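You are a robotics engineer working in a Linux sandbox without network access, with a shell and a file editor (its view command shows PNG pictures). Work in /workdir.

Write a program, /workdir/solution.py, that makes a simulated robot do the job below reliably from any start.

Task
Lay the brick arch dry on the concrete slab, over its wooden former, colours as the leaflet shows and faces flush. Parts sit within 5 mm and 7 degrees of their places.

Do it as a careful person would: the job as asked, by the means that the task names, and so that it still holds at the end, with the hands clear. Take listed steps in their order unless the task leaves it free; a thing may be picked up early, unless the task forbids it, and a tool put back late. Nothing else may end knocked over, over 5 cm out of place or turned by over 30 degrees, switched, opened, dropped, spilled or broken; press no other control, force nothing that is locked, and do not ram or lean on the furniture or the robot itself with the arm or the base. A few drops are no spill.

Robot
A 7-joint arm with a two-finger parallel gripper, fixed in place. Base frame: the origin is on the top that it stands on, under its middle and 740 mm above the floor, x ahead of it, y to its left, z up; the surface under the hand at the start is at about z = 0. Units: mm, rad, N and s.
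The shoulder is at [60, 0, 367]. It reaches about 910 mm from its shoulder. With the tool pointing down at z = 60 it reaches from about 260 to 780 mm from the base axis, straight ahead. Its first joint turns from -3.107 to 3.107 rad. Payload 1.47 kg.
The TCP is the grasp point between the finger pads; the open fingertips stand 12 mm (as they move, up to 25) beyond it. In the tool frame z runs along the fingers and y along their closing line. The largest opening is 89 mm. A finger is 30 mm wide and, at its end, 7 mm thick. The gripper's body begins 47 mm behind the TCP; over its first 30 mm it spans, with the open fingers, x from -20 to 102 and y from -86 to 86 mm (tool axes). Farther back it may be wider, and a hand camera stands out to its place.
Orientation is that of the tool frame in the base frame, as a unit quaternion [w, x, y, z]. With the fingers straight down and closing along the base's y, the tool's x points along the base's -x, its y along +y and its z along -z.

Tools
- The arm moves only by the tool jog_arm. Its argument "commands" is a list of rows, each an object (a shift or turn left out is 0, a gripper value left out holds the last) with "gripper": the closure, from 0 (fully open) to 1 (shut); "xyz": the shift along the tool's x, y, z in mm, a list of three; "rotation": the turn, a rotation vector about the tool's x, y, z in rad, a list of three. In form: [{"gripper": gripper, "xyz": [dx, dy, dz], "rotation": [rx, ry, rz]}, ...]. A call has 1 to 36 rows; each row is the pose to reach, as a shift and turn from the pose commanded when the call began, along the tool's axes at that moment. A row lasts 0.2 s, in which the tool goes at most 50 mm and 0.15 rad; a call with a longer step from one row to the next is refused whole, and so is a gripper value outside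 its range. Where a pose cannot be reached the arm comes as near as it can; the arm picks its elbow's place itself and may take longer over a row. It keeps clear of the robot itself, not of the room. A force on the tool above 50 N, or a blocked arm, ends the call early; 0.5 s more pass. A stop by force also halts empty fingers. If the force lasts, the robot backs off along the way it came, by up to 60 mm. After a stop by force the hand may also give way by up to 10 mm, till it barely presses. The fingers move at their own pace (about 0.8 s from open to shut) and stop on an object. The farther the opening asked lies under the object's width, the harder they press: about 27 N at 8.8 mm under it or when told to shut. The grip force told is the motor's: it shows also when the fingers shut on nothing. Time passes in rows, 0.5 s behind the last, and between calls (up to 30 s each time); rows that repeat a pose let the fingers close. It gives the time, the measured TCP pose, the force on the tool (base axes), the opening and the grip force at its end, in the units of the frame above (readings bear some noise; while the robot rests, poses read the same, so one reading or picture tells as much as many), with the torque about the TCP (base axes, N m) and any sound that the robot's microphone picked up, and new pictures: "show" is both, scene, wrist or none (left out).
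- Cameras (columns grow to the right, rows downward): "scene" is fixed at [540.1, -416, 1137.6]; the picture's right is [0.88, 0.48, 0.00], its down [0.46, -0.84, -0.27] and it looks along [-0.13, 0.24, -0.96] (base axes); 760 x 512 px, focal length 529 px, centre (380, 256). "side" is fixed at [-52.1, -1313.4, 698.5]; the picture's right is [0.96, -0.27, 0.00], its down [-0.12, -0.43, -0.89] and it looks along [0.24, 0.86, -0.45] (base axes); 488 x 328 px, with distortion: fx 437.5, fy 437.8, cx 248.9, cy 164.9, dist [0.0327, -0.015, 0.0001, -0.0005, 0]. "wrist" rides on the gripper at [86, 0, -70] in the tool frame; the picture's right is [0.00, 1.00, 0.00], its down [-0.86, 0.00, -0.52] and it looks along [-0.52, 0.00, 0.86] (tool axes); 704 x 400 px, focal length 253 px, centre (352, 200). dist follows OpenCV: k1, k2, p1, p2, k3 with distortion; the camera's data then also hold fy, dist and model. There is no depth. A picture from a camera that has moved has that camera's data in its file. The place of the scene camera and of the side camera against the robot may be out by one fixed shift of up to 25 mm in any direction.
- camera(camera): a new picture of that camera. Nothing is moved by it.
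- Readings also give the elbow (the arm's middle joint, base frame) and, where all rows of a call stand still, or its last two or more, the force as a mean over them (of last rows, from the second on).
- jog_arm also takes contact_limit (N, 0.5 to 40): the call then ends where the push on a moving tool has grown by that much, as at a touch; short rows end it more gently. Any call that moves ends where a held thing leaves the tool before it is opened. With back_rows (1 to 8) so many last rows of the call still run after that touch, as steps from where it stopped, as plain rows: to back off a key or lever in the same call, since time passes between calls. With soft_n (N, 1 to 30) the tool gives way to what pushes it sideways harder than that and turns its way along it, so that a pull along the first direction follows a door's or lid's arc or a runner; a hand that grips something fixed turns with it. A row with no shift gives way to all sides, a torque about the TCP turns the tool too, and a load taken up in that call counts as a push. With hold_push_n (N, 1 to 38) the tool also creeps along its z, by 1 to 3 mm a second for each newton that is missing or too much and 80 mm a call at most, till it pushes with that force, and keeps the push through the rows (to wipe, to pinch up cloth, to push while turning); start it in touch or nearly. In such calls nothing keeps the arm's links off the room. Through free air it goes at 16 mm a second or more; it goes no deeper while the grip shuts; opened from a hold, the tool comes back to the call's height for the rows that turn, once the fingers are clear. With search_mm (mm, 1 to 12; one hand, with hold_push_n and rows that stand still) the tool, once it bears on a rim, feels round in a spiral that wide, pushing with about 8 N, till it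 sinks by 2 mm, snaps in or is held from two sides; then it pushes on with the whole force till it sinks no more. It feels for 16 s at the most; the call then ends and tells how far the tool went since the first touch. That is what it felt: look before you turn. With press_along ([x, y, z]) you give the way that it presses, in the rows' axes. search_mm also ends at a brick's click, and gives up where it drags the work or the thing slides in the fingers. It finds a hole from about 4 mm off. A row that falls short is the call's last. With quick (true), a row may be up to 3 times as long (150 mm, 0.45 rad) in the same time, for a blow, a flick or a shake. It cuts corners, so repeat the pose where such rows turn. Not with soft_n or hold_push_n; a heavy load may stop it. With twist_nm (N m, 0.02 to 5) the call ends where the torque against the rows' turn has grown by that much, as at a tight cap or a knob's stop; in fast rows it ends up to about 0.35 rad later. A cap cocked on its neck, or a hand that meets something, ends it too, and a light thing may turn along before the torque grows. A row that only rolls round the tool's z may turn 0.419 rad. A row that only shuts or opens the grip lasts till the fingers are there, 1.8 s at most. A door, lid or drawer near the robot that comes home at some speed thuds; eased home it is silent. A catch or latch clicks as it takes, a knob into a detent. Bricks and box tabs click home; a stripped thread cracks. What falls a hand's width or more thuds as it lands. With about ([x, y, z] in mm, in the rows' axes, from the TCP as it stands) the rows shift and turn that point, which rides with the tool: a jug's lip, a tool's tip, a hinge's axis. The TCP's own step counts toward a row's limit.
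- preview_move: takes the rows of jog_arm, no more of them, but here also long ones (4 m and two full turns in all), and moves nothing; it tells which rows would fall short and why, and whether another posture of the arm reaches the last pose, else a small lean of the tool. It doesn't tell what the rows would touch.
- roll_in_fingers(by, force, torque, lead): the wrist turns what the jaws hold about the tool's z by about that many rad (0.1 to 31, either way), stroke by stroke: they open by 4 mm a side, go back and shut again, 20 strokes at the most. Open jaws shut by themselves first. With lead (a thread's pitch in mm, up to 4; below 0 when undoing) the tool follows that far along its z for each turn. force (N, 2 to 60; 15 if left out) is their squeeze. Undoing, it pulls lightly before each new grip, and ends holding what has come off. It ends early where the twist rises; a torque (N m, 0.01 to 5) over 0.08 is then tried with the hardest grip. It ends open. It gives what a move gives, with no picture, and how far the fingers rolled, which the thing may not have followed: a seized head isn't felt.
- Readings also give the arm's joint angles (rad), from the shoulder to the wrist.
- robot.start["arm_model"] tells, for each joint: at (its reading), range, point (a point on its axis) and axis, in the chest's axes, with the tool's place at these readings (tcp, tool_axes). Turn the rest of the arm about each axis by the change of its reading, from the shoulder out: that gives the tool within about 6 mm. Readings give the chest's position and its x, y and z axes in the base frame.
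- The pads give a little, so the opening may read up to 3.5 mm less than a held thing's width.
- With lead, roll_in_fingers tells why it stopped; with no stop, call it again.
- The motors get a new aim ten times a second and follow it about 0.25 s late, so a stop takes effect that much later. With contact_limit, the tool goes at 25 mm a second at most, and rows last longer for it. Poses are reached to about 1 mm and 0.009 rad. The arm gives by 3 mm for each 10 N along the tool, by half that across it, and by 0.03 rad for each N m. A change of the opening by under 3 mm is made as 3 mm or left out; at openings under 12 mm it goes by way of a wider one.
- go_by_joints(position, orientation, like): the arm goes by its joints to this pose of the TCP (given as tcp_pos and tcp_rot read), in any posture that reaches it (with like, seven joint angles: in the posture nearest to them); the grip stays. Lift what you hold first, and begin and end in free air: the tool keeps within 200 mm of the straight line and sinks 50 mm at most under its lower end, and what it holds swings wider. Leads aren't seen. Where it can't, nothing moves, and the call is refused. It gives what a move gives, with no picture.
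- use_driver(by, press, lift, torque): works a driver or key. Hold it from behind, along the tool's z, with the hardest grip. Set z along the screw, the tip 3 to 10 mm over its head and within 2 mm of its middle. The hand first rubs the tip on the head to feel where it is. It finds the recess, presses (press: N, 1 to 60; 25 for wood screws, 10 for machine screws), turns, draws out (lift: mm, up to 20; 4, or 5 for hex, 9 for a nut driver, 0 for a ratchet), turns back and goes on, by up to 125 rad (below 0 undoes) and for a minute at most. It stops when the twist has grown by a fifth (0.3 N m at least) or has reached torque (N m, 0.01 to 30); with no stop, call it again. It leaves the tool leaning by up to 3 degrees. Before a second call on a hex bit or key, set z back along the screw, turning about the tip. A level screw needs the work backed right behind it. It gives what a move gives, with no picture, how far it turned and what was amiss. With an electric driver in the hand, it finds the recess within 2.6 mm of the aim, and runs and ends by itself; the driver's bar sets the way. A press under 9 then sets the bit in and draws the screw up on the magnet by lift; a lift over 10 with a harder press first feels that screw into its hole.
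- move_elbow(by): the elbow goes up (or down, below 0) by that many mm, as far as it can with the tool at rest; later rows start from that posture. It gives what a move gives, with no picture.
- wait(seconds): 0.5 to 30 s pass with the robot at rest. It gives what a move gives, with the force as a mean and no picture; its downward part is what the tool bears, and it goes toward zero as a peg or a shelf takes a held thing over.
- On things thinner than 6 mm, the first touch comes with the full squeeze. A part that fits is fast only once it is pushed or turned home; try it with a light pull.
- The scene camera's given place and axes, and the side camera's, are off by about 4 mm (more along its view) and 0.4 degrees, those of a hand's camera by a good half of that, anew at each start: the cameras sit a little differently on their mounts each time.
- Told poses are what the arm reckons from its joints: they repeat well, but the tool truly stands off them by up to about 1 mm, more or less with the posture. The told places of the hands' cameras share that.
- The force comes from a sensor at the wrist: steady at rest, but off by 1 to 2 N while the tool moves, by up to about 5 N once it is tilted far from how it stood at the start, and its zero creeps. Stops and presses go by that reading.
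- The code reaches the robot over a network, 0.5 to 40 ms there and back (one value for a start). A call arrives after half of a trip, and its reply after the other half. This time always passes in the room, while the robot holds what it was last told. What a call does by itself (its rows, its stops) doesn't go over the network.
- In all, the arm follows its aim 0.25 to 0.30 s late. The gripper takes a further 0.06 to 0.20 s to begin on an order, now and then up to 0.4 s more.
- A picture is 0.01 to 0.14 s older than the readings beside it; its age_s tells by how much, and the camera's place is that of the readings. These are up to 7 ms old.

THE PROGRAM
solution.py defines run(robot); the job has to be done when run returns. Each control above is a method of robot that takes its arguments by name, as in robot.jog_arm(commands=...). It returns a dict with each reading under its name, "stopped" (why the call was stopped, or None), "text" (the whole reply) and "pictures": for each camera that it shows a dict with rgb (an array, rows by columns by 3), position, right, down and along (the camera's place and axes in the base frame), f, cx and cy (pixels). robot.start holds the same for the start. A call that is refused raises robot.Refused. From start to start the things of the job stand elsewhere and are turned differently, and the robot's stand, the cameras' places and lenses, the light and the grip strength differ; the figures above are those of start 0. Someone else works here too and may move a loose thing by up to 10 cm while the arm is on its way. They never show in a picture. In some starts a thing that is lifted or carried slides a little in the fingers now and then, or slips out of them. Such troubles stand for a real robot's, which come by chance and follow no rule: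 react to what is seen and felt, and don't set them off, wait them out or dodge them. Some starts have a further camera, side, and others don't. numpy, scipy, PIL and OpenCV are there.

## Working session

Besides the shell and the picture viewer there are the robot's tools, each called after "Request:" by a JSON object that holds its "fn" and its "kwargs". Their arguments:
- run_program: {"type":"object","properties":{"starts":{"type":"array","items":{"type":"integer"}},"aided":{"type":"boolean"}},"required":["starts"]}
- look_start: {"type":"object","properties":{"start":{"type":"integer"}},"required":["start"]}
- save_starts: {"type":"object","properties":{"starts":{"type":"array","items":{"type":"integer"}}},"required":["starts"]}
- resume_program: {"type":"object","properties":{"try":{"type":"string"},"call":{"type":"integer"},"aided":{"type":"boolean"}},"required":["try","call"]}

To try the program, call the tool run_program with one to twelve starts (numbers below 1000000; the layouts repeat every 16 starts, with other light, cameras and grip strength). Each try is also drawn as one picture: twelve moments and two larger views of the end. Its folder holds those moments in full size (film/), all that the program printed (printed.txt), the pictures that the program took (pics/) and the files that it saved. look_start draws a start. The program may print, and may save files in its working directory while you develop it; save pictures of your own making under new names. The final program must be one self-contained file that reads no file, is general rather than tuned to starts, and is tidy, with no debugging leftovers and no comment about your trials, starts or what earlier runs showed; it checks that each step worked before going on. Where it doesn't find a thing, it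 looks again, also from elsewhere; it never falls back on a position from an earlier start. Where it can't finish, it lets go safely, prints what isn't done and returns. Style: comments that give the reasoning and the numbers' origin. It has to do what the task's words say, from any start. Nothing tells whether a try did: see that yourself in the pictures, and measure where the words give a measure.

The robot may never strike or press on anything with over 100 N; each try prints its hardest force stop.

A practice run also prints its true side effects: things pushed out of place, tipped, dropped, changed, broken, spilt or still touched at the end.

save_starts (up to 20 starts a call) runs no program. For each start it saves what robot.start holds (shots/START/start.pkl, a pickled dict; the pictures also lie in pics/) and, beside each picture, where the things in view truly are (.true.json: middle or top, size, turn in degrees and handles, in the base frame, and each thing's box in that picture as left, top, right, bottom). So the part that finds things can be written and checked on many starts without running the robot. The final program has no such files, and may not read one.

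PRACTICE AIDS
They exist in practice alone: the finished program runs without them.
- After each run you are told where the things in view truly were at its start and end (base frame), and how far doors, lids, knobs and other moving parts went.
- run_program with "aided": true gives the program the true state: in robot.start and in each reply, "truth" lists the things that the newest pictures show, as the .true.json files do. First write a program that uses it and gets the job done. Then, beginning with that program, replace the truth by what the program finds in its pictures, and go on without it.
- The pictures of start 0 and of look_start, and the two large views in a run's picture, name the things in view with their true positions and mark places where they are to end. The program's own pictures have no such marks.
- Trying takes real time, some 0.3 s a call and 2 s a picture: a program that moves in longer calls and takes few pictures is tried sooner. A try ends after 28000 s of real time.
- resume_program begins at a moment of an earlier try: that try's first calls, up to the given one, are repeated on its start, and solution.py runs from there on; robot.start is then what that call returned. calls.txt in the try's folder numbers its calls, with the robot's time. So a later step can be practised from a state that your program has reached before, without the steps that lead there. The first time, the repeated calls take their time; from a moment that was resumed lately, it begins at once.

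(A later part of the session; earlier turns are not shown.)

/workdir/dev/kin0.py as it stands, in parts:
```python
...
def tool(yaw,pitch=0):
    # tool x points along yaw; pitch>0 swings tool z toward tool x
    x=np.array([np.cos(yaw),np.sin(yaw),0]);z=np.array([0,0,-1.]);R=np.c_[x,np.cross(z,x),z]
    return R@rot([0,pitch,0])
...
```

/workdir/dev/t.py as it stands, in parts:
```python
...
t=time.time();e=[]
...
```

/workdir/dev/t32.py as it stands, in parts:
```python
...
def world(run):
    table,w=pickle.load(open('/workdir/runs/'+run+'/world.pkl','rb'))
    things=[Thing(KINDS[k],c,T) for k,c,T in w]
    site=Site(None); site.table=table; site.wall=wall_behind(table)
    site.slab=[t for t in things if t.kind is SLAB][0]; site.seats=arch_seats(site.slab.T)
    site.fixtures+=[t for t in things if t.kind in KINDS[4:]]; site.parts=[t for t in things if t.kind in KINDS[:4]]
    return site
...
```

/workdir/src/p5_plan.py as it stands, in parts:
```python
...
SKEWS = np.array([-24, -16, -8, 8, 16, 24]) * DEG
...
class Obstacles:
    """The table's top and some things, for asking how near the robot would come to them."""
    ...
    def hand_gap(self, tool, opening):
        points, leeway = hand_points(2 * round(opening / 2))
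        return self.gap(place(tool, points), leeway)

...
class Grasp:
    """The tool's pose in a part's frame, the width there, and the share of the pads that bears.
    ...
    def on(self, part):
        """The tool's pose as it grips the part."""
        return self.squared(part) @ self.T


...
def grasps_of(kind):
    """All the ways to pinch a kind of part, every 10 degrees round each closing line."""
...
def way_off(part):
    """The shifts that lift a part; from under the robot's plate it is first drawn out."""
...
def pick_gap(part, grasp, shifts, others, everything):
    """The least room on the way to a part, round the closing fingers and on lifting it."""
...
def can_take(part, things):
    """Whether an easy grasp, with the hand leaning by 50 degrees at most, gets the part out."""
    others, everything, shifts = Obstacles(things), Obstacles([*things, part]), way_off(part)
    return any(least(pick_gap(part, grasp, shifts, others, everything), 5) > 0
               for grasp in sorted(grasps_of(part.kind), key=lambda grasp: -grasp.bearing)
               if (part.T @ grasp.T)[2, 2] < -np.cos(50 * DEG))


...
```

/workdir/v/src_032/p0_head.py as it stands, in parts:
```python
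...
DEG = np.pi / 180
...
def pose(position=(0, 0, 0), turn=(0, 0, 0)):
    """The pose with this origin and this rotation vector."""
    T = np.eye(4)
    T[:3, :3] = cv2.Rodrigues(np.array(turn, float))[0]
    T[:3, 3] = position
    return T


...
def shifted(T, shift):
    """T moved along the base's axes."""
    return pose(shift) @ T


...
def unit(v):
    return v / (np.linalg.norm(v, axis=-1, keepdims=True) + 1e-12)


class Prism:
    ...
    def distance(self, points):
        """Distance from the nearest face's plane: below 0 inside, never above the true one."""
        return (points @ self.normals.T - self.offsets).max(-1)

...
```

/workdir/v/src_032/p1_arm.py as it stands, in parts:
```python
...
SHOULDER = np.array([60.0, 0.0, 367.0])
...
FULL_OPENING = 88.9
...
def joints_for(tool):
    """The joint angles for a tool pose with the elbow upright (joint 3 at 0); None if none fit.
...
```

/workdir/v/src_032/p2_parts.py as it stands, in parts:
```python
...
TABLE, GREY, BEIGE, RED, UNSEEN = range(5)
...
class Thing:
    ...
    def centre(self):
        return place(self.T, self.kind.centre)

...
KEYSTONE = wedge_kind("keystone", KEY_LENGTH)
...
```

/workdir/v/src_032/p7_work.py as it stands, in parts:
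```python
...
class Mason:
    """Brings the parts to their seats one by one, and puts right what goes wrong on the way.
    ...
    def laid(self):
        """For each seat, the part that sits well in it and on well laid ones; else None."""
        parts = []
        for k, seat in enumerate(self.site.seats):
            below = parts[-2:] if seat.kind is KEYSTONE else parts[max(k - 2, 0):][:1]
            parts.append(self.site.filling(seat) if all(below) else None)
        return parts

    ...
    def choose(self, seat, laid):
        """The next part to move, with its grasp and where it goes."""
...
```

```bash
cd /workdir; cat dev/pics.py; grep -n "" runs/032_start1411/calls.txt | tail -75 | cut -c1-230
```

```text
# pics.py run cols scale t0-t1 ...: montage of the wrist pictures taken in these spans of robot time -> v/a.png
import sys,glob,cv2,numpy as np,os
def listing(run):
    ts=[float(l.split()[1]) for l in open(run+'/calls.txt') if l.split()[-1]=='camera']
    fs=sorted(glob.glob(run+'/pics/*_wrist.png'),key=lambda f:int(os.path.basename(f).split('_')[0]))[1:]
    return list(zip(ts,fs))
if __name__=='__main__':
    run='/workdir/runs/'+sys.argv[1]; cols=int(sys.argv[2]); sc=float(sys.argv[3]); ims=[]
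    for t,f in listing(run):
        if any(float(a.split('-')[0])<=t<=float(a.split('-')[1]) for a in sys.argv[4:]):
            im=cv2.resize(cv2.imread(f),None,fx=sc,fy=sc,interpolation=cv2.INTER_AREA if sc<1 else cv2.INTER_CUBIC)
            cv2.putText(im,f'{t} {os.path.basename(f)[:-10]}',(4,14),0,.5,(0,255,255)); ims.append(im)
    ims+=[ims[0]*0]*(-len(ims)%cols)
    cv2.imwrite('/workdir/v/a.png',np.vstack([np.hstack(ims[k:k+cols]) for k in range(0,len(ims),cols)]))
442:442 617.5 s jog_arm
443:443 617.5 s camera
444:444 619.0 s jog_arm
445:445 620.5 s jog_arm
446:446 621.7 s jog_arm
447:447 623.9 s jog_arm
448:448 623.9 s camera
449:449 627.5 s jog_arm
450:450 628.9 s jog_arm
451:451 631.4 s go_by_joints
452:452 633.0 s go_by_joints
453:453 633.0 s preview_move
454:454 633.0 s camera
455:455 635.1 s jog_arm
456:456 638.5 s jog_arm
457:457 639.9 s jog_arm
458:458 641.0 s jog_arm
459:459 644.2 s jog_arm
460:460 644.2 s camera
461:461 661.1 s jog_arm
462:462 662.7 s go_by_joints
463:463 664.2 s go_by_joints
464:464 666.6 s go_by_joints
465:465 668.3 s jog_arm
466:466 668.4 s camera
467:467 669.6 s go_by_joints
468:468 669.6 s camera
469:469 671.0 s go_by_joints
470:470 672.3 s jog_arm
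471:471 672.4 s camera
472:472 673.8 s jog_arm
473:473 675.9 s go_by_joints
474:474 678.0 s jog_arm
475:475 678.0 s camera
476:476 679.4 s jog_arm
477:477 680.8 s go_by_joints
478:478 682.0 s jog_arm
479:479 682.0 s camera
480:480 683.2 s jog_arm
481:481 684.6 s go_by_joints
482:482 684.6 s camera
483:483 686.7 s go_by_joints
484:484 688.5 s jog_arm
485:485 688.5 s camera
486:486 689.8 s go_by_joints
487:487 689.9 s camera
488:488 691.0 s go_by_joints
489:489 692.0 s jog_arm
490:490 692.0 s camera
491:491 694.2 s go_by_joints
492:492 694.2 s camera
493:493 696.5 s go_by_joints
494:494 697.9 s go_by_joints
495:495 699.6 s jog_arm
496:496 699.6 s camera
497:497 701.0 s go_by_joints
498:498 701.9 s jog_arm
499:499 701.9 s camera
500:500 704.8 s go_by_joints
501:501 707.4 s go_by_joints
502:502 707.4 s camera
503:503 709.1 s go_by_joints
504:504 709.1 s camera
505:505 710.8 s go_by_joints
506:506 712.4 s go_by_joints
507:507 712.4 s camera
508:508 714.6 s go_by_joints
509:509 716.1 s go_by_joints
510:510 716.1 s camera
511:511 718.1 s go_by_joints
512:512 719.9 s jog_arm
513:513 719.9 s camera
514:514 721.9 s go_by_joints
515:515 723.1 s jog_arm
516:516 723.1 s camera
```

View /workdir/runs/032_start1411/film.png

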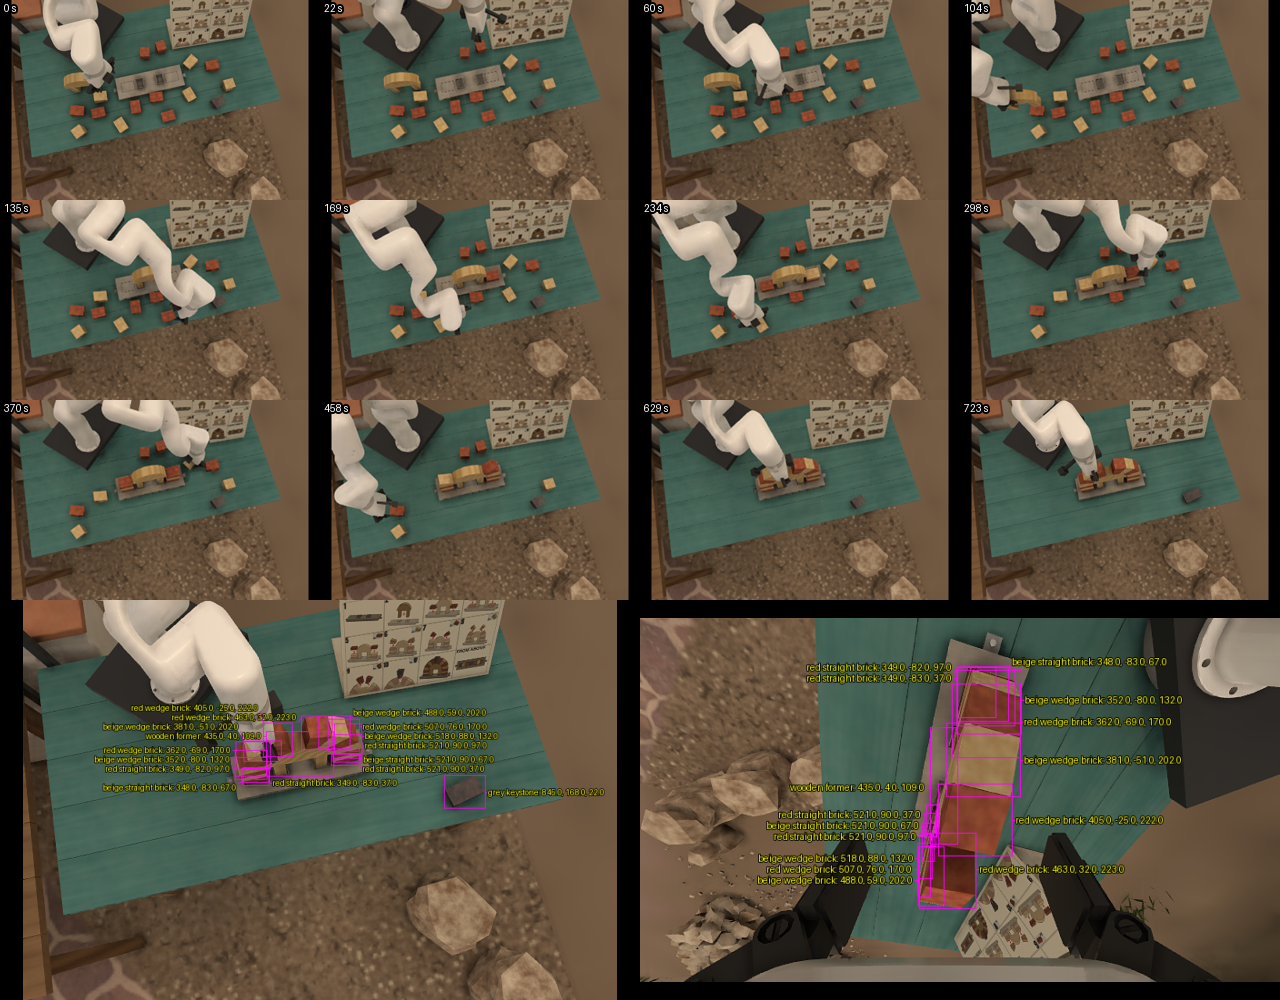

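```bash
cd /workdir && python3 dev/pics.py 032_start1411 2 1 632-673; ls runs/032_start1411/film runs/032_start1411/pics | head -30; for f in $(ls runs/032_start1411/pics/*_wrist.json | tail -20 | head -3); do cat $f | tr -d '\n ' | cut -c1-300; echo; done
```

```text
runs/032_start1411/film:
00_0s.png
01_22s.png
02_60s.png
03_104s.png
04_135s.png
05_169s.png
06_234s.png
07_298s.png
08_370s.png
09_458s.png
10_629s.png
11_723s.png

runs/032_start1411/pics:
000_scene.json
000_scene.png
000_side.json
000_side.png
000_wrist.json
000_wrist.png
006_wrist.json
006_wrist.png
008_wrist.json
008_wrist.png
012_wrist.json
012_wrist.png
017_wrist.json
017_wrist.png
020_wrist.json
{"position":[739.8,-21.4,193.2],"right":[-0.9033,0.4289,0.0009],"down":[0.3239,0.6809,0.6569],"along":[0.2812,0.5936,-0.754],"f":252.9,"cx":352.0,"cy":200.0,"age_s":0.033}

{"position":[747.6,-18.1,173.1],"right":[-0.9207,0.3903,0.0008],"down":[0.2939,0.6918,0.6596],"along":[0.2569,0.6075,-0.7517],"f":252.9,"cx":352.0,"cy":200.0,"age_s":0.042}

{"position":[-167.4,-392.8,443.4],"right":[-0.8671,0.4981,0.0013],"down":[0.4605,0.8006,0.3833],"along":[0.1899,0.333,-0.9236],"f":252.9,"cx":352.0,"cy":200.0,"age_s":0.041}
```

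View /workdir/v/a.png

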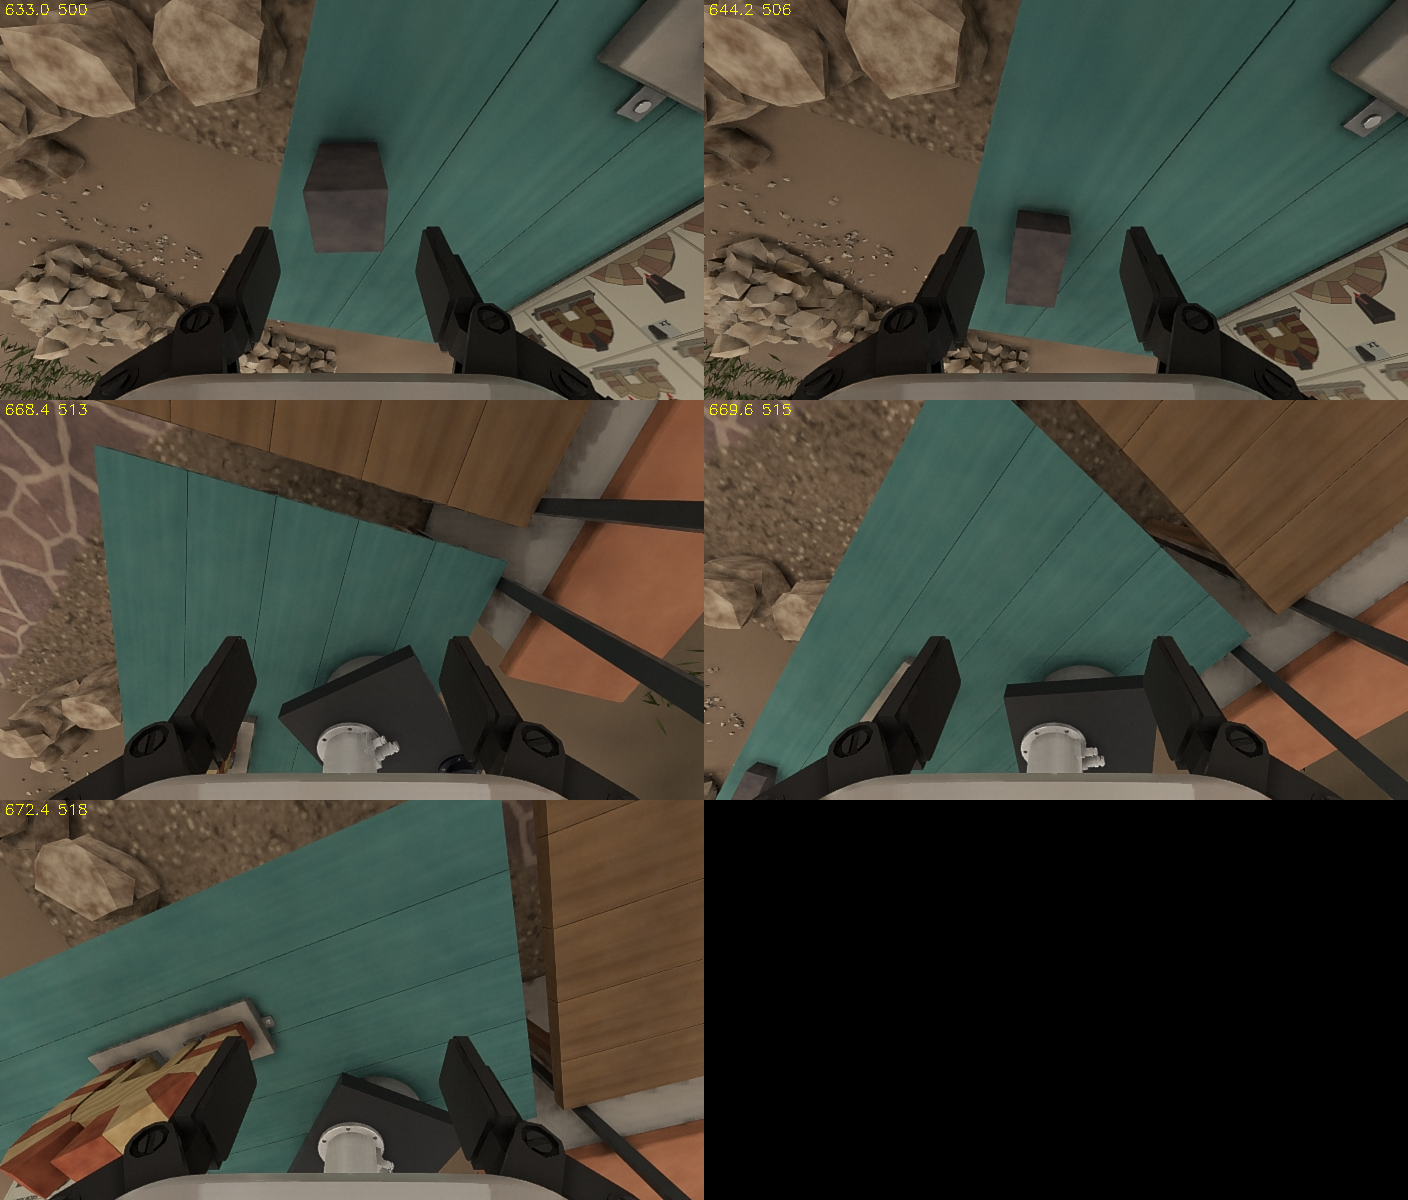

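```bash
cd /workdir; cat > solution.py <<'E'
import cv2
def run(robot):
    s=robot.start
    print({k:s[k] for k in ('t','tcp_pos','tcp_rot','force','grip_width','stopped')})
    print([ (t.get('name'),t.get('middle'),t.get('turn')) for t in s.get('truth',[]) if 'key' in str(t)])
    r=robot.camera(camera='wrist'); cv2.imwrite('probe_a.png',r['pictures']['wrist']['rgb'][:,:,::-1])
    print([t for t in r.get('truth',[]) if 'key' in str(t)])
E
```

```text
(no output)
```

Request:
{"fn": "resume_program", "kwargs": {"try": "032_start1411", "call": 456, "aided": true}}

```text
start 1411: the program ran to its end; ended at 639 s after 1 calls; force stops 0; side effects: none; picture: runs/033_start1411/film.png
truly, at the start (base frame, mm): wooden former middle [163.0, -195.0, 87.0], turned 40.0 degrees; red straight brick middle [445.0, -152.0, 15.0], turned -48.0 degrees; red straight brick middle [509.0, -49.0, 15.0], turned -141.0 degrees; beige straight brick middle [433.0, -270.0, 15.0], turned 156.0 degrees; beige straight brick middle [650.0, 54.0, 15.0], turned 151.0 degrees; red straight brick middle [298.0, -279.0, 15.0], turned -135.0 degrees; red straight brick middle [615.0, -103.0, 15.0], turned 47.0 degrees; beige wedge brick middle [258.0, -204.0, 20.0], turned 43.0 degrees; beige wedge brick middle [564.0, 215.0, 20.0], turned 78.0 degrees; red wedge brick middle [201.0, -329.0, 20.0], turned 30.0 degrees; red wedge brick middle [674.0, 260.0, 20.0], turned 37.0 degrees; beige wedge brick middle [280.0, -409.0, 33.0], turned -19.0 degrees; beige wedge brick middle [797.0, 203.0, 33.0], turned 48.0 degrees; red wedge brick middle [330.0, 119.0, 33.0], turned -55.0 degrees; red wedge brick middle [384.0, 195.0, 33.0], turned 142.0 degrees; grey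 keystone middle [793.0, 87.0, 42.0], turned -114.0 degrees
truly, at the end (base frame, mm): wooden former middle [435.0, 4.0, 109.0], turned -135.0 degrees; red straight brick middle [349.0, -83.0, 37.0], turned -135.0 degrees; red straight brick middle [349.0, -82.0, 97.0], turned -135.0 degrees; beige straight brick middle [348.0, -83.0, 67.0], turned -135.0 degrees; beige straight brick middle [521.0, 90.0, 67.0], turned -135.0 degrees; red straight brick middle [521.0, 90.0, 97.0], turned -135.0 degrees; red straight brick middle [521.0, 90.0, 37.0], turned 45.0 degrees; beige wedge brick middle [352.0, -80.0, 132.0], turned 45.0 degrees; beige wedge brick middle [518.0, 88.0, 132.0], turned 45.0 degrees; red wedge brick middle [362.0, -69.0, 170.0], turned 45.0 degrees; red wedge brick middle [507.0, 76.0, 170.0], turned 45.0 degrees; beige wedge brick middle [381.0, -51.0, 202.0], turned -135.0 degrees; beige wedge brick middle [488.0, 59.0, 202.0], turned 45.0 degrees; red wedge brick middle [463.0, 32.0, 223.0], turned 45.0 degrees; red wedge brick middle [405.0, -25.0, 222.0], turned -135.0 degrees; grey keystone middle [845.0, 168.0, 22.0], turned -124.0 degrees
{'t': 638.5, 'tcp_pos': [788.8, 78.0, 59.2], 'tcp_rot': [0.073, -0.55, 0.83, 0.049], 'force': [-0.9, -0.6, -0.7], 'grip_width': 68.2, 'stopped': None}
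[('grey keystone', None, None)]
[{'name': 'grey keystone', 'centre': [845.0, 168.0, 22.0], 'size': [59.0, 50.0, 84.0], 'yaw': -124.0, 'tilt': 80, 'foot_top_z': [-15.0, 58.0]}]
```

Request:
{"fn": "resume_program", "kwargs": {"try": "032_start1411", "call": 455, "aided": true}}

```text
start 1411: the program ran to its end; ended at 635 s after 1 calls; force stops 0; side effects: none; picture: runs/034_start1411/film.png
truly, at the start (base frame, mm): wooden former middle [163.0, -195.0, 87.0], turned 40.0 degrees; red straight brick middle [445.0, -152.0, 15.0], turned -48.0 degrees; red straight brick middle [509.0, -49.0, 15.0], turned -141.0 degrees; beige straight brick middle [433.0, -270.0, 15.0], turned 156.0 degrees; beige straight brick middle [650.0, 54.0, 15.0], turned 151.0 degrees; red straight brick middle [298.0, -279.0, 15.0], turned -135.0 degrees; red straight brick middle [615.0, -103.0, 15.0], turned 47.0 degrees; beige wedge brick middle [258.0, -204.0, 20.0], turned 43.0 degrees; beige wedge brick middle [564.0, 215.0, 20.0], turned 78.0 degrees; red wedge brick middle [201.0, -329.0, 20.0], turned 30.0 degrees; red wedge brick middle [674.0, 260.0, 20.0], turned 37.0 degrees; beige wedge brick middle [280.0, -409.0, 33.0], turned -19.0 degrees; beige wedge brick middle [797.0, 203.0, 33.0], turned 48.0 degrees; red wedge brick middle [330.0, 119.0, 33.0], turned -55.0 degrees; red wedge brick middle [384.0, 195.0, 33.0], turned 142.0 degrees; grey keystone middle [793.0, 87.0, 42.0], turned -114.0 degrees
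truly, at the end (base frame, mm): wooden former middle [435.0, 4.0, 109.0], turned -135.0 degrees; red straight brick middle [349.0, -83.0, 37.0], turned -135.0 degrees; red straight brick middle [349.0, -82.0, 97.0], turned -135.0 degrees; beige straight brick middle [348.0, -83.0, 67.0], turned -135.0 degrees; beige straight brick middle [521.0, 90.0, 67.0], turned -135.0 degrees; red straight brick middle [521.0, 90.0, 97.0], turned -135.0 degrees; red straight brick middle [521.0, 90.0, 37.0], turned 45.0 degrees; beige wedge brick middle [352.0, -80.0, 132.0], turned 45.0 degrees; beige wedge brick middle [518.0, 88.0, 132.0], turned 45.0 degrees; red wedge brick middle [362.0, -69.0, 170.0], turned 45.0 degrees; red wedge brick middle [507.0, 76.0, 170.0], turned 45.0 degrees; beige wedge brick middle [381.0, -51.0, 202.0], turned -135.0 degrees; beige wedge brick middle [488.0, 59.0, 202.0], turned 45.0 degrees; red wedge brick middle [463.0, 32.0, 223.0], turned 45.0 degrees; red wedge brick middle [405.0, -25.0, 222.0], turned -135.0 degrees; grey keystone middle [793.0, 87.0, 42.0], turned -114.0 degrees
{'t': 635.1, 'tcp_pos': [784.5, 68.0, 123.7], 'tcp_rot': [0.074, -0.552, 0.829, 0.047], 'force': [-0.8, -0.7, -0.9], 'grip_width': 68.2, 'stopped': None}
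[('grey keystone', None, None)]
[{'name': 'grey keystone', 'centre': [793.0, 87.0, 42.0], 'size': [59.0, 50.0, 84.0], 'yaw': -114.0, 'tilt': 0, 'foot_top_z': [0.0, 84.0]}]
```

```bash
cd /workdir && cp v/final_032.py solution.py; cat src/p1_arm.py; sed -n 1,208p src/p2_parts.py
```

```text
# ---------------------------------------------------------------------------------------------
# The arm and the hand
# ---------------------------------------------------------------------------------------------

# The links follow from robot.start["arm_model"] with all joints turned back to zero.
SHOULDER = np.array([60.0, 0.0, 367.0])
UPPER_ARM = np.array([52.5, 0.0, 293.0])
FOREARM = np.array([-77.5, 0.0, 342.5])
WRIST_OFFSET, WRIST_TO_TCP = 76.0, 246.8
# Well inside the told ranges; joint 4 also keeps the arm from being quite stretched.
JOINT_LOW = np.array([-2.9, -1.9, -2.9, 0.7, -1.8, -1.5, -2.95])
JOINT_HIGH = np.array([2.9, 1.9, 2.9, 3.08, 1.8, 2.9, 2.95])
# The wrist camera's told place and axes in the tool frame.
MOUNT = frame([85.7, 0.0, -70.4], Y, [-0.8558, 0, -0.5173], [-0.5173, 0, 0.8558])
FULL_OPENING = 88.9


def links(q):
    """The tool's pose, and the places of the elbow and the wrist, at these joint angles."""
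    T = pose(SHOULDER, Z * q[0]) @ pose(turn=Y * q[1]) @ pose(turn=Z * q[2])
    elbow = T @ pose(UPPER_ARM, Y * q[3])
    wrist = elbow @ pose(FOREARM, Z * q[4]) @ pose(turn=Y * q[5])
    tool = wrist @ pose([-WRIST_OFFSET, 0, WRIST_TO_TCP], Z * (q[6] + np.pi))
    return tool, elbow[:3, 3], wrist[:3, 3]


def joints_for(tool):
    """The joint angles for a tool pose with the elbow upright (joint 3 at 0); None if none fit.

    Each angle of joint 7 fixes the wrist's place, and with it the whole arm. The right angle is
    the one at which joint 6's axis stands square to the forearm.
    """
    x, y, z = tool[:3, :3].T
    upper, fore = np.linalg.norm(UPPER_ARM), np.linalg.norm(FOREARM)
    upper_lean, fore_lean = (np.arctan2(v[0], v[2]) for v in (UPPER_ARM, FOREARM))
    q7 = np.linspace(JOINT_LOW[6], JOINT_HIGH[6], 90)
    c, s = np.cos(q7)[:, None], np.sin(q7)[:, None]
    back, axis6 = s * y - c * x, -s * x - c * y
    wrist = tool[:3, 3] - WRIST_TO_TCP * z + WRIST_OFFSET * back - SHOULDER
    q1, out = np.arctan2(wrist[:, 1], wrist[:, 0]), np.hypot(wrist[:, 0], wrist[:, 1])
    bend = np.arccos(np.clip(((wrist ** 2).sum(1) - upper ** 2 - fore ** 2) / (2 * upper * fore),
                             -1, 1))
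    q2 = (np.arctan2(out, wrist[:, 2]) - upper_lean
          - np.arctan2(fore * np.sin(bend), upper + fore * np.cos(bend)))
    q4 = bend + upper_lean - fore_lean
    axis4 = np.c_[-np.sin(q1), np.cos(q1), 0 * q1]
    axis5 = np.sin(q2 + q4)[:, None] * np.cross(axis4, Z) + np.cos(q2 + q4)[:, None] * Z
    q5 = np.arctan2((np.cross(axis4, axis6) * axis5).sum(1), (axis4 * axis6).sum(1))
    q6 = np.arctan2(-(axis5 * back).sum(1), axis5 @ z)
    q, skew = np.c_[q1, q2, 0 * q1, q4, q5, q6, q7], (axis5 * axis6).sum(1)
    fits = ((q >= JOINT_LOW) & (q <= JOINT_HIGH)).all(1)
    k = np.flatnonzero(fits[:-1] & fits[1:] & (skew[:-1] * skew[1:] <= 0))
    found = q[k] + (q[k + 1] - q[k]) * (skew[k] / (skew[k] - skew[k + 1] + 1e-12))[:, None]
    return min(found, key=lambda joints: abs(joints[4]), default=None)


def hand_down(position, heading, lean=0.0):
    """Fingers down, the camera's side toward heading, the tips swung that way by lean."""
    return pose(position, Z * heading) @ pose(turn=X * np.pi) @ pose(turn=Y * lean)


def aimed_at(point, distance, heading, lean):
    """The tool pose from which the wrist camera looks at the point."""
    tool = hand_down([0, 0, 0], heading, lean)
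    return shifted(tool, point - place(tool @ MOUNT, Z * distance))


# ---------------------------------------------------------------------------------------------
# The parts and the arch
# ---------------------------------------------------------------------------------------------

TABLE, GREY, BEIGE, RED, UNSEEN = range(5)
COLOUR_NAMES = {GREY: "grey", BEIGE: "beige", RED: "red"}


class Kind:
    """A shape, with the ways it may rest and the half turns that leave it the same.

    The solids are what pictures are matched with; bulk only hides things and is in the way.
    Leanings are further ways to be found lying, in which it is never set down. Each hold is a
    solid, a point in it and the axis along which the fingers may close there.
    """

    def __init__(self, name, solids, downs=(), half_turns=(Z,), bulk=(), lines=(), centre=None,
                 holds=None, leanings=()):
        self.name, self.solids, self.lines = name, solids, lines
        self.holds = holds or [(solids[0], solids[0].middle, axis) for axis in (X, Y, Z)]
        self.body = [*solids, *bulk]
        self.corners = np.vstack([s.corners for s in solids])
        self.centre = solids[0].middle if centre is None else np.array(centre, float)
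        self.radius = np.linalg.norm(self.corners - self.centre, axis=1).max()
        self.extent = max(np.linalg.norm(s.corners - self.centre, axis=1).max() for s in self.body)
        self.symmetries = [np.eye(4)] + [pose(turn=axis * np.pi) for axis in half_turns]
        self.stances = [self.resting_on(unit(np.array(down, float))) for down in downs]
        self.leanings = [self.resting_on(unit(np.array(down, float))) for down in leanings]

    def skin(self):
        return np.vstack([solid.skin(10) for solid in self.solids])

    def resting_on(self, down):
        """The pose with that direction downward, on z = 0, with the centre over the origin."""
        axis = np.cross(down, -Z)
        T = pose(turn=(unit(axis) if axis.any() else Y) * np.arccos(-down[2]))
        return shifted(T, -np.r_[place(T, self.centre)[:2], place(T, self.corners)[:, 2].min()])


class Thing:
    def __init__(self, kind, colour, T):
        self.kind, self.colour, self.T = kind, colour, T

    def __str__(self):
        return self.kind.name if self.kind is FORMER else (
            f"{COLOUR_NAMES[self.colour]} {self.kind.name}")

    @property
    def centre(self):
        return place(self.T, self.kind.centre)

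    def at(self, T):
        return Thing(self.kind, self.colour, T)

    def distance(self, points):
        local = place(inverse(self.T), points)
        return np.min([s.distance(local) for s in self.kind.body], 0)

    def hides(self, eye, points, grow):
        back = inverse(self.T)
        eye, points = place(back, eye), place(back, points)
        return np.any([s.hides(eye, points, grow) for s in self.kind.body], 0)

    def settled(self, floor=0.0):
        """The thing in the nearest of its stances, on a floor of that height."""
        stance = max((stance @ S for S in self.kind.symmetries for stance in self.kind.stances),
                     key=lambda stance: stance[2, :3] @ self.T[2, :3])
        yaw = (self.T[:3, :3] @ stance[:3, :3].T)[:2, :2]
        heading = np.arctan2(yaw[1, 0] - yaw[0, 1], np.trace(yaw))
        return self.at(pose([*self.centre[:2], floor], Z * heading) @ stance)

    def error_to(self, goal):
        """How far it is off the goal, in mm and rad, whichever way round it lies."""
        turn = min(apart(self.T @ S, goal)[1] for S in self.kind.symmetries)
        return np.array([np.linalg.norm(self.centre - place(goal, self.kind.centre)), turn])


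# Sizes of the kit, measured in pictures. Nine wedges of 20 degrees make a half ring, 85 mm in
# radius to their inner faces, on two piers of three straight bricks.
HALF_WEDGE = 10 * DEG
INNER_RADIUS, WEDGE_LENGTH, KEY_LENGTH, COURSE, DEPTH = 85.0, 66.0, 84.0, 30.0, 50.0
SPRINGING = 3 * COURSE
PIER_MIDDLE = 120.3
SLAB_THICKNESS = 20.0


def wedge_kind(name, length):
    """A wedge: z runs from its narrow end to its wide one, y through the arch."""
    narrow, wide = np.tan(HALF_WEDGE) * (INNER_RADIUS + np.array([0, length])) - 0.1
    outline = [(side * x, z * length / 2) for side in (1, -1) for x, z in ((narrow, -1), (wide, 1))]
    flank = (np.cos(HALF_WEDGE), 0, -np.sin(HALF_WEDGE))
    return Kind(name, [Prism(outline, -DEPTH / 2, DEPTH / 2)], downs=[-Z, flank, Z, Y],
                centre=(0, 0, length / 6 * (wide - narrow) / (wide + narrow)))


def former_kind():
    """A half disc of nine facets on two legs; the origin is between the feet."""
    angles = 2 * HALF_WEDGE * np.arange(10)
    disc = Prism(np.c_[86.0 * np.cos(angles), SPRINGING + 86.0 * np.sin(angles)], -22, 22)
    legs = [box(x - 15, x + 15, -22, 22, 0, SPRINGING) for x in (-54, 54)]
    facets = [np.array([np.cos(a), 0, np.sin(a)]) for a in angles[1:] - HALF_WEDGE]
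    holds = [(disc, SPRINGING * Z + 58 * facet, Y) for facet in facets]
    holds += [(leg, (leg.middle[0], 0, z), X) for leg in legs for z in (45, 60)]
    # It may have fallen on something, with its crown or its feet raised, or rolled on to a facet.
    fallen = [(0, np.sin(a * DEG), -np.cos(a * DEG)) for a in (58, 73, 106)] + facets[:5]
    return Kind("wooden former", [disc, *legs], downs=[-Z, Y], leanings=fallen,
                centre=(0, 0, 103), holds=holds)


def slab_kind():
    """The origin is the middle of the top, on which a line is drawn round each pier's place."""
    lines = []
    for side in (1, -1):
        c = [(side * (PIER_MIDDLE + x), y, 0) for x, y in
             ((-34.6, -25.5), (34.6, -25.5), (34.6, 25.5), (-34.6, 25.5))]
        lines += zip(c, c[1:] + c[:1])
    sockets = [box(x - 20, x + 20, -27, 27, 0, 17) for x in (-54, 54)]
    lugs = box(-204, 204, -13, 13, -SLAB_THICKNESS, -11)
    return Kind("slab", [box(-180, 180, -60, 60, -SLAB_THICKNESS, 0)], downs=[-Z],
                bulk=[*sockets, lugs], lines=np.array(lines))


def leaflet_kind():
    """A board of 420 by 300 mm that leans back by 30 degrees, toward +x, on a ribbed foot."""
    board = Prism([(0, 5.6), (152.7, 263.8), (155.3, 262.3), (2.6, 4.1)], -210, 210)
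    foot = Prism([(0, 0), (150, 255), (195, 0)], -210, 210)
    kind = Kind("leaflet", [board], half_turns=(), bulk=[foot], centre=(30, 0, 50))
    kind.stances = [pose([-30, 0, 0])]
    return kind


STRAIGHT = Kind("straight brick", [box(-34, 34, -DEPTH / 2, DEPTH / 2, -COURSE / 2, COURSE / 2)],
                downs=[-Z, Y, X], half_turns=(X, Y, Z))
WEDGE = wedge_kind("wedge brick", WEDGE_LENGTH)
KEYSTONE = wedge_kind("keystone", KEY_LENGTH)
FORMER, SLAB, LEAFLET = former_kind(), slab_kind(), leaflet_kind()
SLAB_WITH_FORMER = Kind("slab", SLAB.solids + FORMER.solids, bulk=SLAB.body[1:], lines=SLAB.lines)
PART_KINDS = [STRAIGHT, WEDGE, KEYSTONE, FORMER]
SORTS = [(BEIGE, [FORMER]), (RED, [STRAIGHT, WEDGE]), (BEIGE, [STRAIGHT, WEDGE]),
         (GREY, [KEYSTONE])]

# The robot's own plate with its turntable, the flange and its plugs; its column and its mast.
STAND = Thing(Kind("stand", [box(-138, 138, -131, 216, 66, 101)], bulk=[
    box(-125, 125, -52, 52, 0, 66), box(-52, 52, -125, 125, 0, 66), box(-90, 90, -90, 90, 0, 66),
    box(-5, 125, -65, 65, 101, 112), box(-40, 10, -30, 30, 101, 150)]), GREY, np.eye(4))
COLUMN = Thing(Kind("column", [
    box(8, 112, -52, 52, 112, 430), box(-130, -66, 128, 192, 101, 1200)]), GREY, np.eye(4))

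# The leaflet's steps 3 to 9, two bricks each, from the slab upward.
COURSE_COLOURS = [RED, BEIGE, RED, BEIGE, RED, BEIGE, RED]

# The task allows 5 mm and 7 degrees; the rest is left for the camera's error.
GOOD_FIT = np.array([3.8, 5.5 * DEG])


class Seat(Thing):
    """Where a part is to end, and the way by which it leaves there without rubbing."""

    def __init__(self, kind, colour, T, way_out):
        super().__init__(kind, colour, T)
        self.way_out = unit(np.array(way_out, float))

    def suits(self, part):
        return part.kind is self.kind and part.colour == self.colour


def arch_seats(slab):
    """The seats in the leaflet's order: the former, both sides course by course, the keystone."""
    def ring(angle, length):
        return pose(Z * SPRINGING, Y * (np.pi / 2 - angle)) @ pose(Z * (INNER_RADIUS + length / 2))

    seats = [Seat(FORMER, BEIGE, slab, Z)]
    for course, colour in enumerate(COURSE_COLOURS):
        for half in (slab, slab @ pose(turn=Z * np.pi)):
            if course < 3:      # slightly from outside, past the former's widest point
                T = half @ pose([PIER_MIDDLE, 0, COURSE * (course + 0.5)])
                seats.append(Seat(STRAIGHT, colour, T, T[:3, :3] @ (0.3, 0, 1)))
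            else:               # between the former and the brick below
                T = half @ ring((2 * course - 5) * HALF_WEDGE, WEDGE_LENGTH)
                seats.append(Seat(WEDGE, colour, T, T[:3, :3] @ (-1, 0, 0.8)))
    return seats + [Seat(KEYSTONE, GREY, slab @ ring(np.pi / 2, KEY_LENGTH), Z)]


def hand_at(tool, opening):
    """The gripper as a thing, from the told measures and from pictures of it.

    First come the two fingers and their links, which are 55 mm long, so that the tips advance as
    they close; then the body, the camera on its bracket, and the block across from the camera.
    """
    half, tip = opening / 2, fingertip(opening)
    blade = np.array([(0, 0), (7, 0), (15, -10), (16, -50), (0, -50)]) + (half, tip)
    link = [*np.array([(2, -41), (15, -41)]) + (half, tip), (54 + 0.72 * half, -44),
            (54 + 0.72 * half, -62), (52, -90), (14, -90), (14, -74)]
    solids = [Prism(np.array(outline) * [side, 1], -width, width)
              for outline, width in ((blade, 15), (link, 19)) for side in (1, -1)]
    solids += [box(-53, 53, -23, 23, -80, -45), box(-53, 53, -36, 36, -150, -80),
               box(-15, 15, -108, -72, -100, -58), box(-8, 8, -90, -36, -126, -88),
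               box(-15, 15, 36, 57, -118, -81)]
    # Prisms are drawn out along y, so this frame's x is the closing line.
    return Thing(Kind("hand", solids), GREY, tool @ pose(turn=Z * np.pi / 2))


def fingertip(opening):
    """How far the fingertips stand beyond the TCP: 12 mm when open, 25 mm at most."""
    return np.sqrt(55.0 ** 2 - (35.5 - (FULL_OPENING - opening) / 2) ** 2) - 30.0
```

```bash
cd /workdir && cat > dev/t41.py <<'E'
import sys; sys.path.insert(0,'/workdir/dev'); from t32 import *
import collections
site=world(RUNS[3]); site.parts=[Thing(s.kind,s.colour,s.T) for s in site.seats[:-1]]
st=KEYSTONE.stances[1]; up=st[:3,2]; a=np.arctan2(.83,.56)-np.arctan2(up[1],up[0])
T=pose([0,0,0],Z*a)@st; key=Thing(KEYSTONE,GREY,shifted(T,np.array([845,168,0])-T[:3,3]*[1,1,0])); print(key.centre,key.T[:3,2])
things=site.obstacles; others=Obstacles(things); ev=Obstacles([*things,key])
def short(tool):
    for d in range(0,200,2):
        if joints_for(shifted(tool,-d*unit((tool[:3,3]-SHOULDER)*[1,1,0]))) is not None: return d
    return 999
res=[]
for g0 in grasps_of(KEYSTONE):
  for skew in (0,*SKEWS):
    if skew and abs(g0.T[:3,1]@key.T[2,:3])>=0.05: continue
    g=Grasp(g0.T,g0.width,g0.bearing,g0.middle,skew); tool=g.on(key); lean=np.arccos(np.clip(-tool[2,2],-1,1))/DEG
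    if lean>80 or tool[:2,2]@unit(key.centre[:2]-SHOULDER[:2])<0: continue
    hg=min(others.hand_gap(tool,g.width),ev.hand_gap(tool,g.opening)+3*(g.opening==FULL_OPENING))
    if hg<2.5: continue
    res.append((short(tool),round(lean),round(skew/DEG),round(g.width),round(g.bearing,2),round(hg,1),[round(x,1) for x in pick_gap(key,g,way_off(key),others,ev)][:5] if short(tool)==0 else ''))
for r in sorted(res,key=lambda r:r[0])[:25]: print(r)
site.parts.append(key); m=Mason(None,site); laid=m.laid(); t=time.time()
try: print(m.choose(site.seats[-1],laid))
except Trouble as e: print(e,time.time()-t)
E
python3 dev/t41.py solnew
```

```text
[847.56 171.8   22.76] [0.55 0.82 0.17]
(0, 40, -24, 50, 0.69, 8.0, [8.0, 10.3, -22.0, 35.0, 13.2])
(0, 40, -16, 50, 0.69, 8.0, [8.0, 8.0, -25.1, 31.0, 11.9])
(0, 40, -8, 50, 0.69, 8.0, [8.0, 8.0, -32.0, 28.3, 7.4])
(0, 40, -24, 50, 0.83, 4.9, [4.9, 7.9, -26.1, 33.2, 10.1])
(0, 40, -16, 50, 0.83, 4.9, [4.9, 4.9, -28.4, 29.0, 8.6])
(0, 40, -8, 50, 0.83, 4.9, [4.9, 4.9, -35.9, 26.1, 3.9])
(0, 40, -24, 50, 0.63, 10.5, [12.5, 10.5, -20.3, 37.8, 14.9])
(0, 40, -16, 50, 0.63, 9.9, [12.5, 9.9, -23.1, 33.9, 13.4])
(0, 40, -8, 50, 0.63, 9.7, [12.5, 9.7, -30.5, 30.9, 8.7])
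(0, 40, -24, 50, 0.74, 9.4, [9.4, 10.5, -24.5, 35.9, 11.7])
(0, 40, -16, 50, 0.74, 9.4, [9.4, 9.4, -26.7, 31.9, 10.1])
(0, 40, -8, 50, 0.74, 9.4, [9.4, 9.4, -34.4, 28.8, 5.2])
(0, 40, -24, 50, 0.83, 6.7, [6.7, 9.6, -27.9, 34.5, 9.0])
(0, 40, -16, 50, 0.83, 6.7, [6.7, 6.7, -30.5, 30.3, 7.3])
(0, 40, -8, 50, 0.83, 6.7, [6.7, 6.7, -39.4, 27.0, 2.1])
(0, 40, -24, 50, 0.94, 3.3, [3.3, 6.3, -32.1, 32.6, 5.6])
(0, 40, -16, 50, 0.94, 3.3, [3.3, 3.3, -35.3, 28.2, 3.7])
(0, 40, -24, 50, 0.77, 3.5, [3.5, 6.5, -23.5, 32.4, 11.7])
(0, 40, -16, 50, 0.77, 3.5, [3.5, 3.5, -26.9, 28.1, 10.3])
(0, 40, -8, 50, 0.77, 3.5, [3.5, 3.5, -33.6, 25.7, 6.2])
(0, 40, -24, 50, 0.57, 11.1, [17.0, 11.1, -19.0, 40, 16.4])
(0, 40, -16, 50, 0.57, 10.1, [17.0, 10.1, -21.4, 36.8, 14.9])
(0, 40, -8, 50, 0.57, 10.1, [17.0, 10.1, -29.2, 33.6, 9.8])
(0, 40, -24, 50, 0.69, 10.5, [13.9, 10.5, -23.0, 38.6, 13.2])
(0, 40, -16, 50, 0.69, 10.0, [13.9, 10.0, -25.5, 34.8, 11.6])
there is no way to bring a grey keystone 8.428816318511963
```

```bash
cd /workdir && cat dev/pt.py; cat > dev/t42.py <<'E'
# which parts of the 16 layouts have no easy grasp beside the finished arch?
import sys; sys.path.insert(0,'/workdir/dev'); from t32 import *
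for k in range(16):
    site=world(RUNS[k]); fin=[site.wall,*site.fixtures,*site.seats]; t=time.time()
    print(k,[(str(p),p.centre.round().tolist(),round(site.slab.distance(p.centre)),round(np.linalg.norm((p.centre-SHOULDER)[:2]))) for p in site.parts if not can_take(p,fin)],round(time.time()-t,1), round(max(np.linalg.norm((p.centre-SHOULDER)[:2]) for p in site.parts)))
E
python3 dev/t42.py solnew
```

```text
# offline planner test on a try's world.pkl:  pt.py '<run glob>'
import sys,glob,os,time,pickle
sys.path.insert(0,'/workdir'); import solution; from solution import *
solution.log=lambda *a:None
KINDS=[STRAIGHT,WEDGE,KEYSTONE,FORMER,SLAB,LEAFLET]
def world(run,name='world'):
    table,w=pickle.load(open('/workdir/runs/'+run+'/'+name+'.pkl','rb'))
    things=[Thing(KINDS[k],c,T) for k,c,T in w]
    site=Site(None); site.table=table; site.wall=wall_behind(table)
    site.slab=[t for t in things if t.kind is SLAB][0]; site.seats=arch_seats(site.slab.T)
    site.fixtures+=[t for t in things if t.kind in KINDS[4:]]; site.parts=[t for t in things if t.kind in KINDS[:4]]
    return site
def play(site,steps=40,upto=16):
    m=Mason(None,site); out=[]; at=hand_down([450,0,370],0)
    for _ in range(steps):
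        laid=m.laid()
        if all(laid[:upto]): break
        t0=time.time(); k=laid.index(None)
        try: part,(c,g,end)=m.choose(site.seats[k],laid)
        except Trouble as e: out.append(f'TROUBLE {k} {e} {time.time()-t0:.0f}s'); break
        tool=g.on(part)
        there=route(at,None,tool@pose(-Z*HOVER),g.opening,None,site.obstacles,site.table)
        back=route(shifted(tool,way_off(part)[-1]),None,offered(end)@g.T,g.width,part.at(inverse(g.T)),[t for t in site.obstacles if t is not part],site.table)
        lean=lambda T: round(np.degrees(np.arccos(-(T@g.T)[2,2]*.99999)))
        out.append(f'{k}{"" if site.on_slab(end) else " ASIDE"+str(part.centre.round().astype(int))}:{c:.1f}{" SKEW%.0f"%(g.skew/DEG) if g.skew else ""}'+(f' w{g.width:.0f} {lean(part.T)}/{lean(end.T)}' if c>1.3 else '')+(f' {time.time()-t0:.0f}s' if time.time()-t0>5 else '')+('' if there and back else f' NOROUTE{bool(there)}{bool(back)}'))
        if not(there and back): m.barred.append(tool); continue
        m.barred.clear(); part.T=end.T if site.on_slab(end) else part.at(end.T).settled().T; at=end.T@g.T@pose(-Z*HOVER)
    else: out.append('TROUBLE endless')
    return out
def draw(site,extra=(),sc=.45):
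    im=np.full((int(1700*sc),int(1300*sc),3),255,np.uint8)
    px=lambda p:np.c_[(p[:,0]+350)*sc,(950-p[:,1])*sc].astype(np.int32)
    cv2.polylines(im,[px(site.table)],True,(120,120,0))
    for t in [*site.fixtures,*site.parts,*extra]:
        for s in t.kind.body:
            c={GREY:(90,90,90),BEIGE:(60,170,210),RED:(0,0,220)}[t.colour]
            cv2.polylines(im,[cv2.convexHull(px(place(t.T,s.corners)))],True,(0,200,0) if any(t is e for e in extra) else c)
    return im
if __name__=='__main__':
    for run in [os.path.dirname(p)[14:] for a in sys.argv[1:] for p in sorted(glob.glob('/workdir/runs/'+a+'/world.pkl'))]:
        t0=time.time(); print(run,' | '.join(play(world(run))),round(time.time()-t0),flush=True)
0 [] 5.4 638
1 [] 1.7 583
2 [] 2.1 743
3 [] 2.1 768
4 [('wooden former', [222.0, -210.0, 57.0], 97, 265), ('red straight brick', [759.0, 71.0, 15.0], 122, 703), ('grey keystone', [696.0, 469.0, 47.0], 310, 790)] 3.2 790
5 [] 1.8 773
6 [] 1.5 658
7 [('red straight brick', [204.0, 213.0, 15.0], 41, 257), ('red straight brick', [102.0, 252.0, 15.0], 142, 256), ('grey keystone', [397.0, 713.0, 47.0], 299, 788)] 2.3 788
8 [('beige wedge brick', [206.0, 29.0, 21.0], 39, 149), ('beige straight brick', [505.0, 685.0, 15.0], 272, 817)] 2.2 817
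9 [] 1.4 738
10 [] 1.5 741
11 [] 1.5 704
12 [] 1.4 717
13 [('beige wedge brick', [208.0, -116.0, 21.0], 63, 188)] 2.0 812
14 [] 1.7 722
15 [] 1.4 758
```

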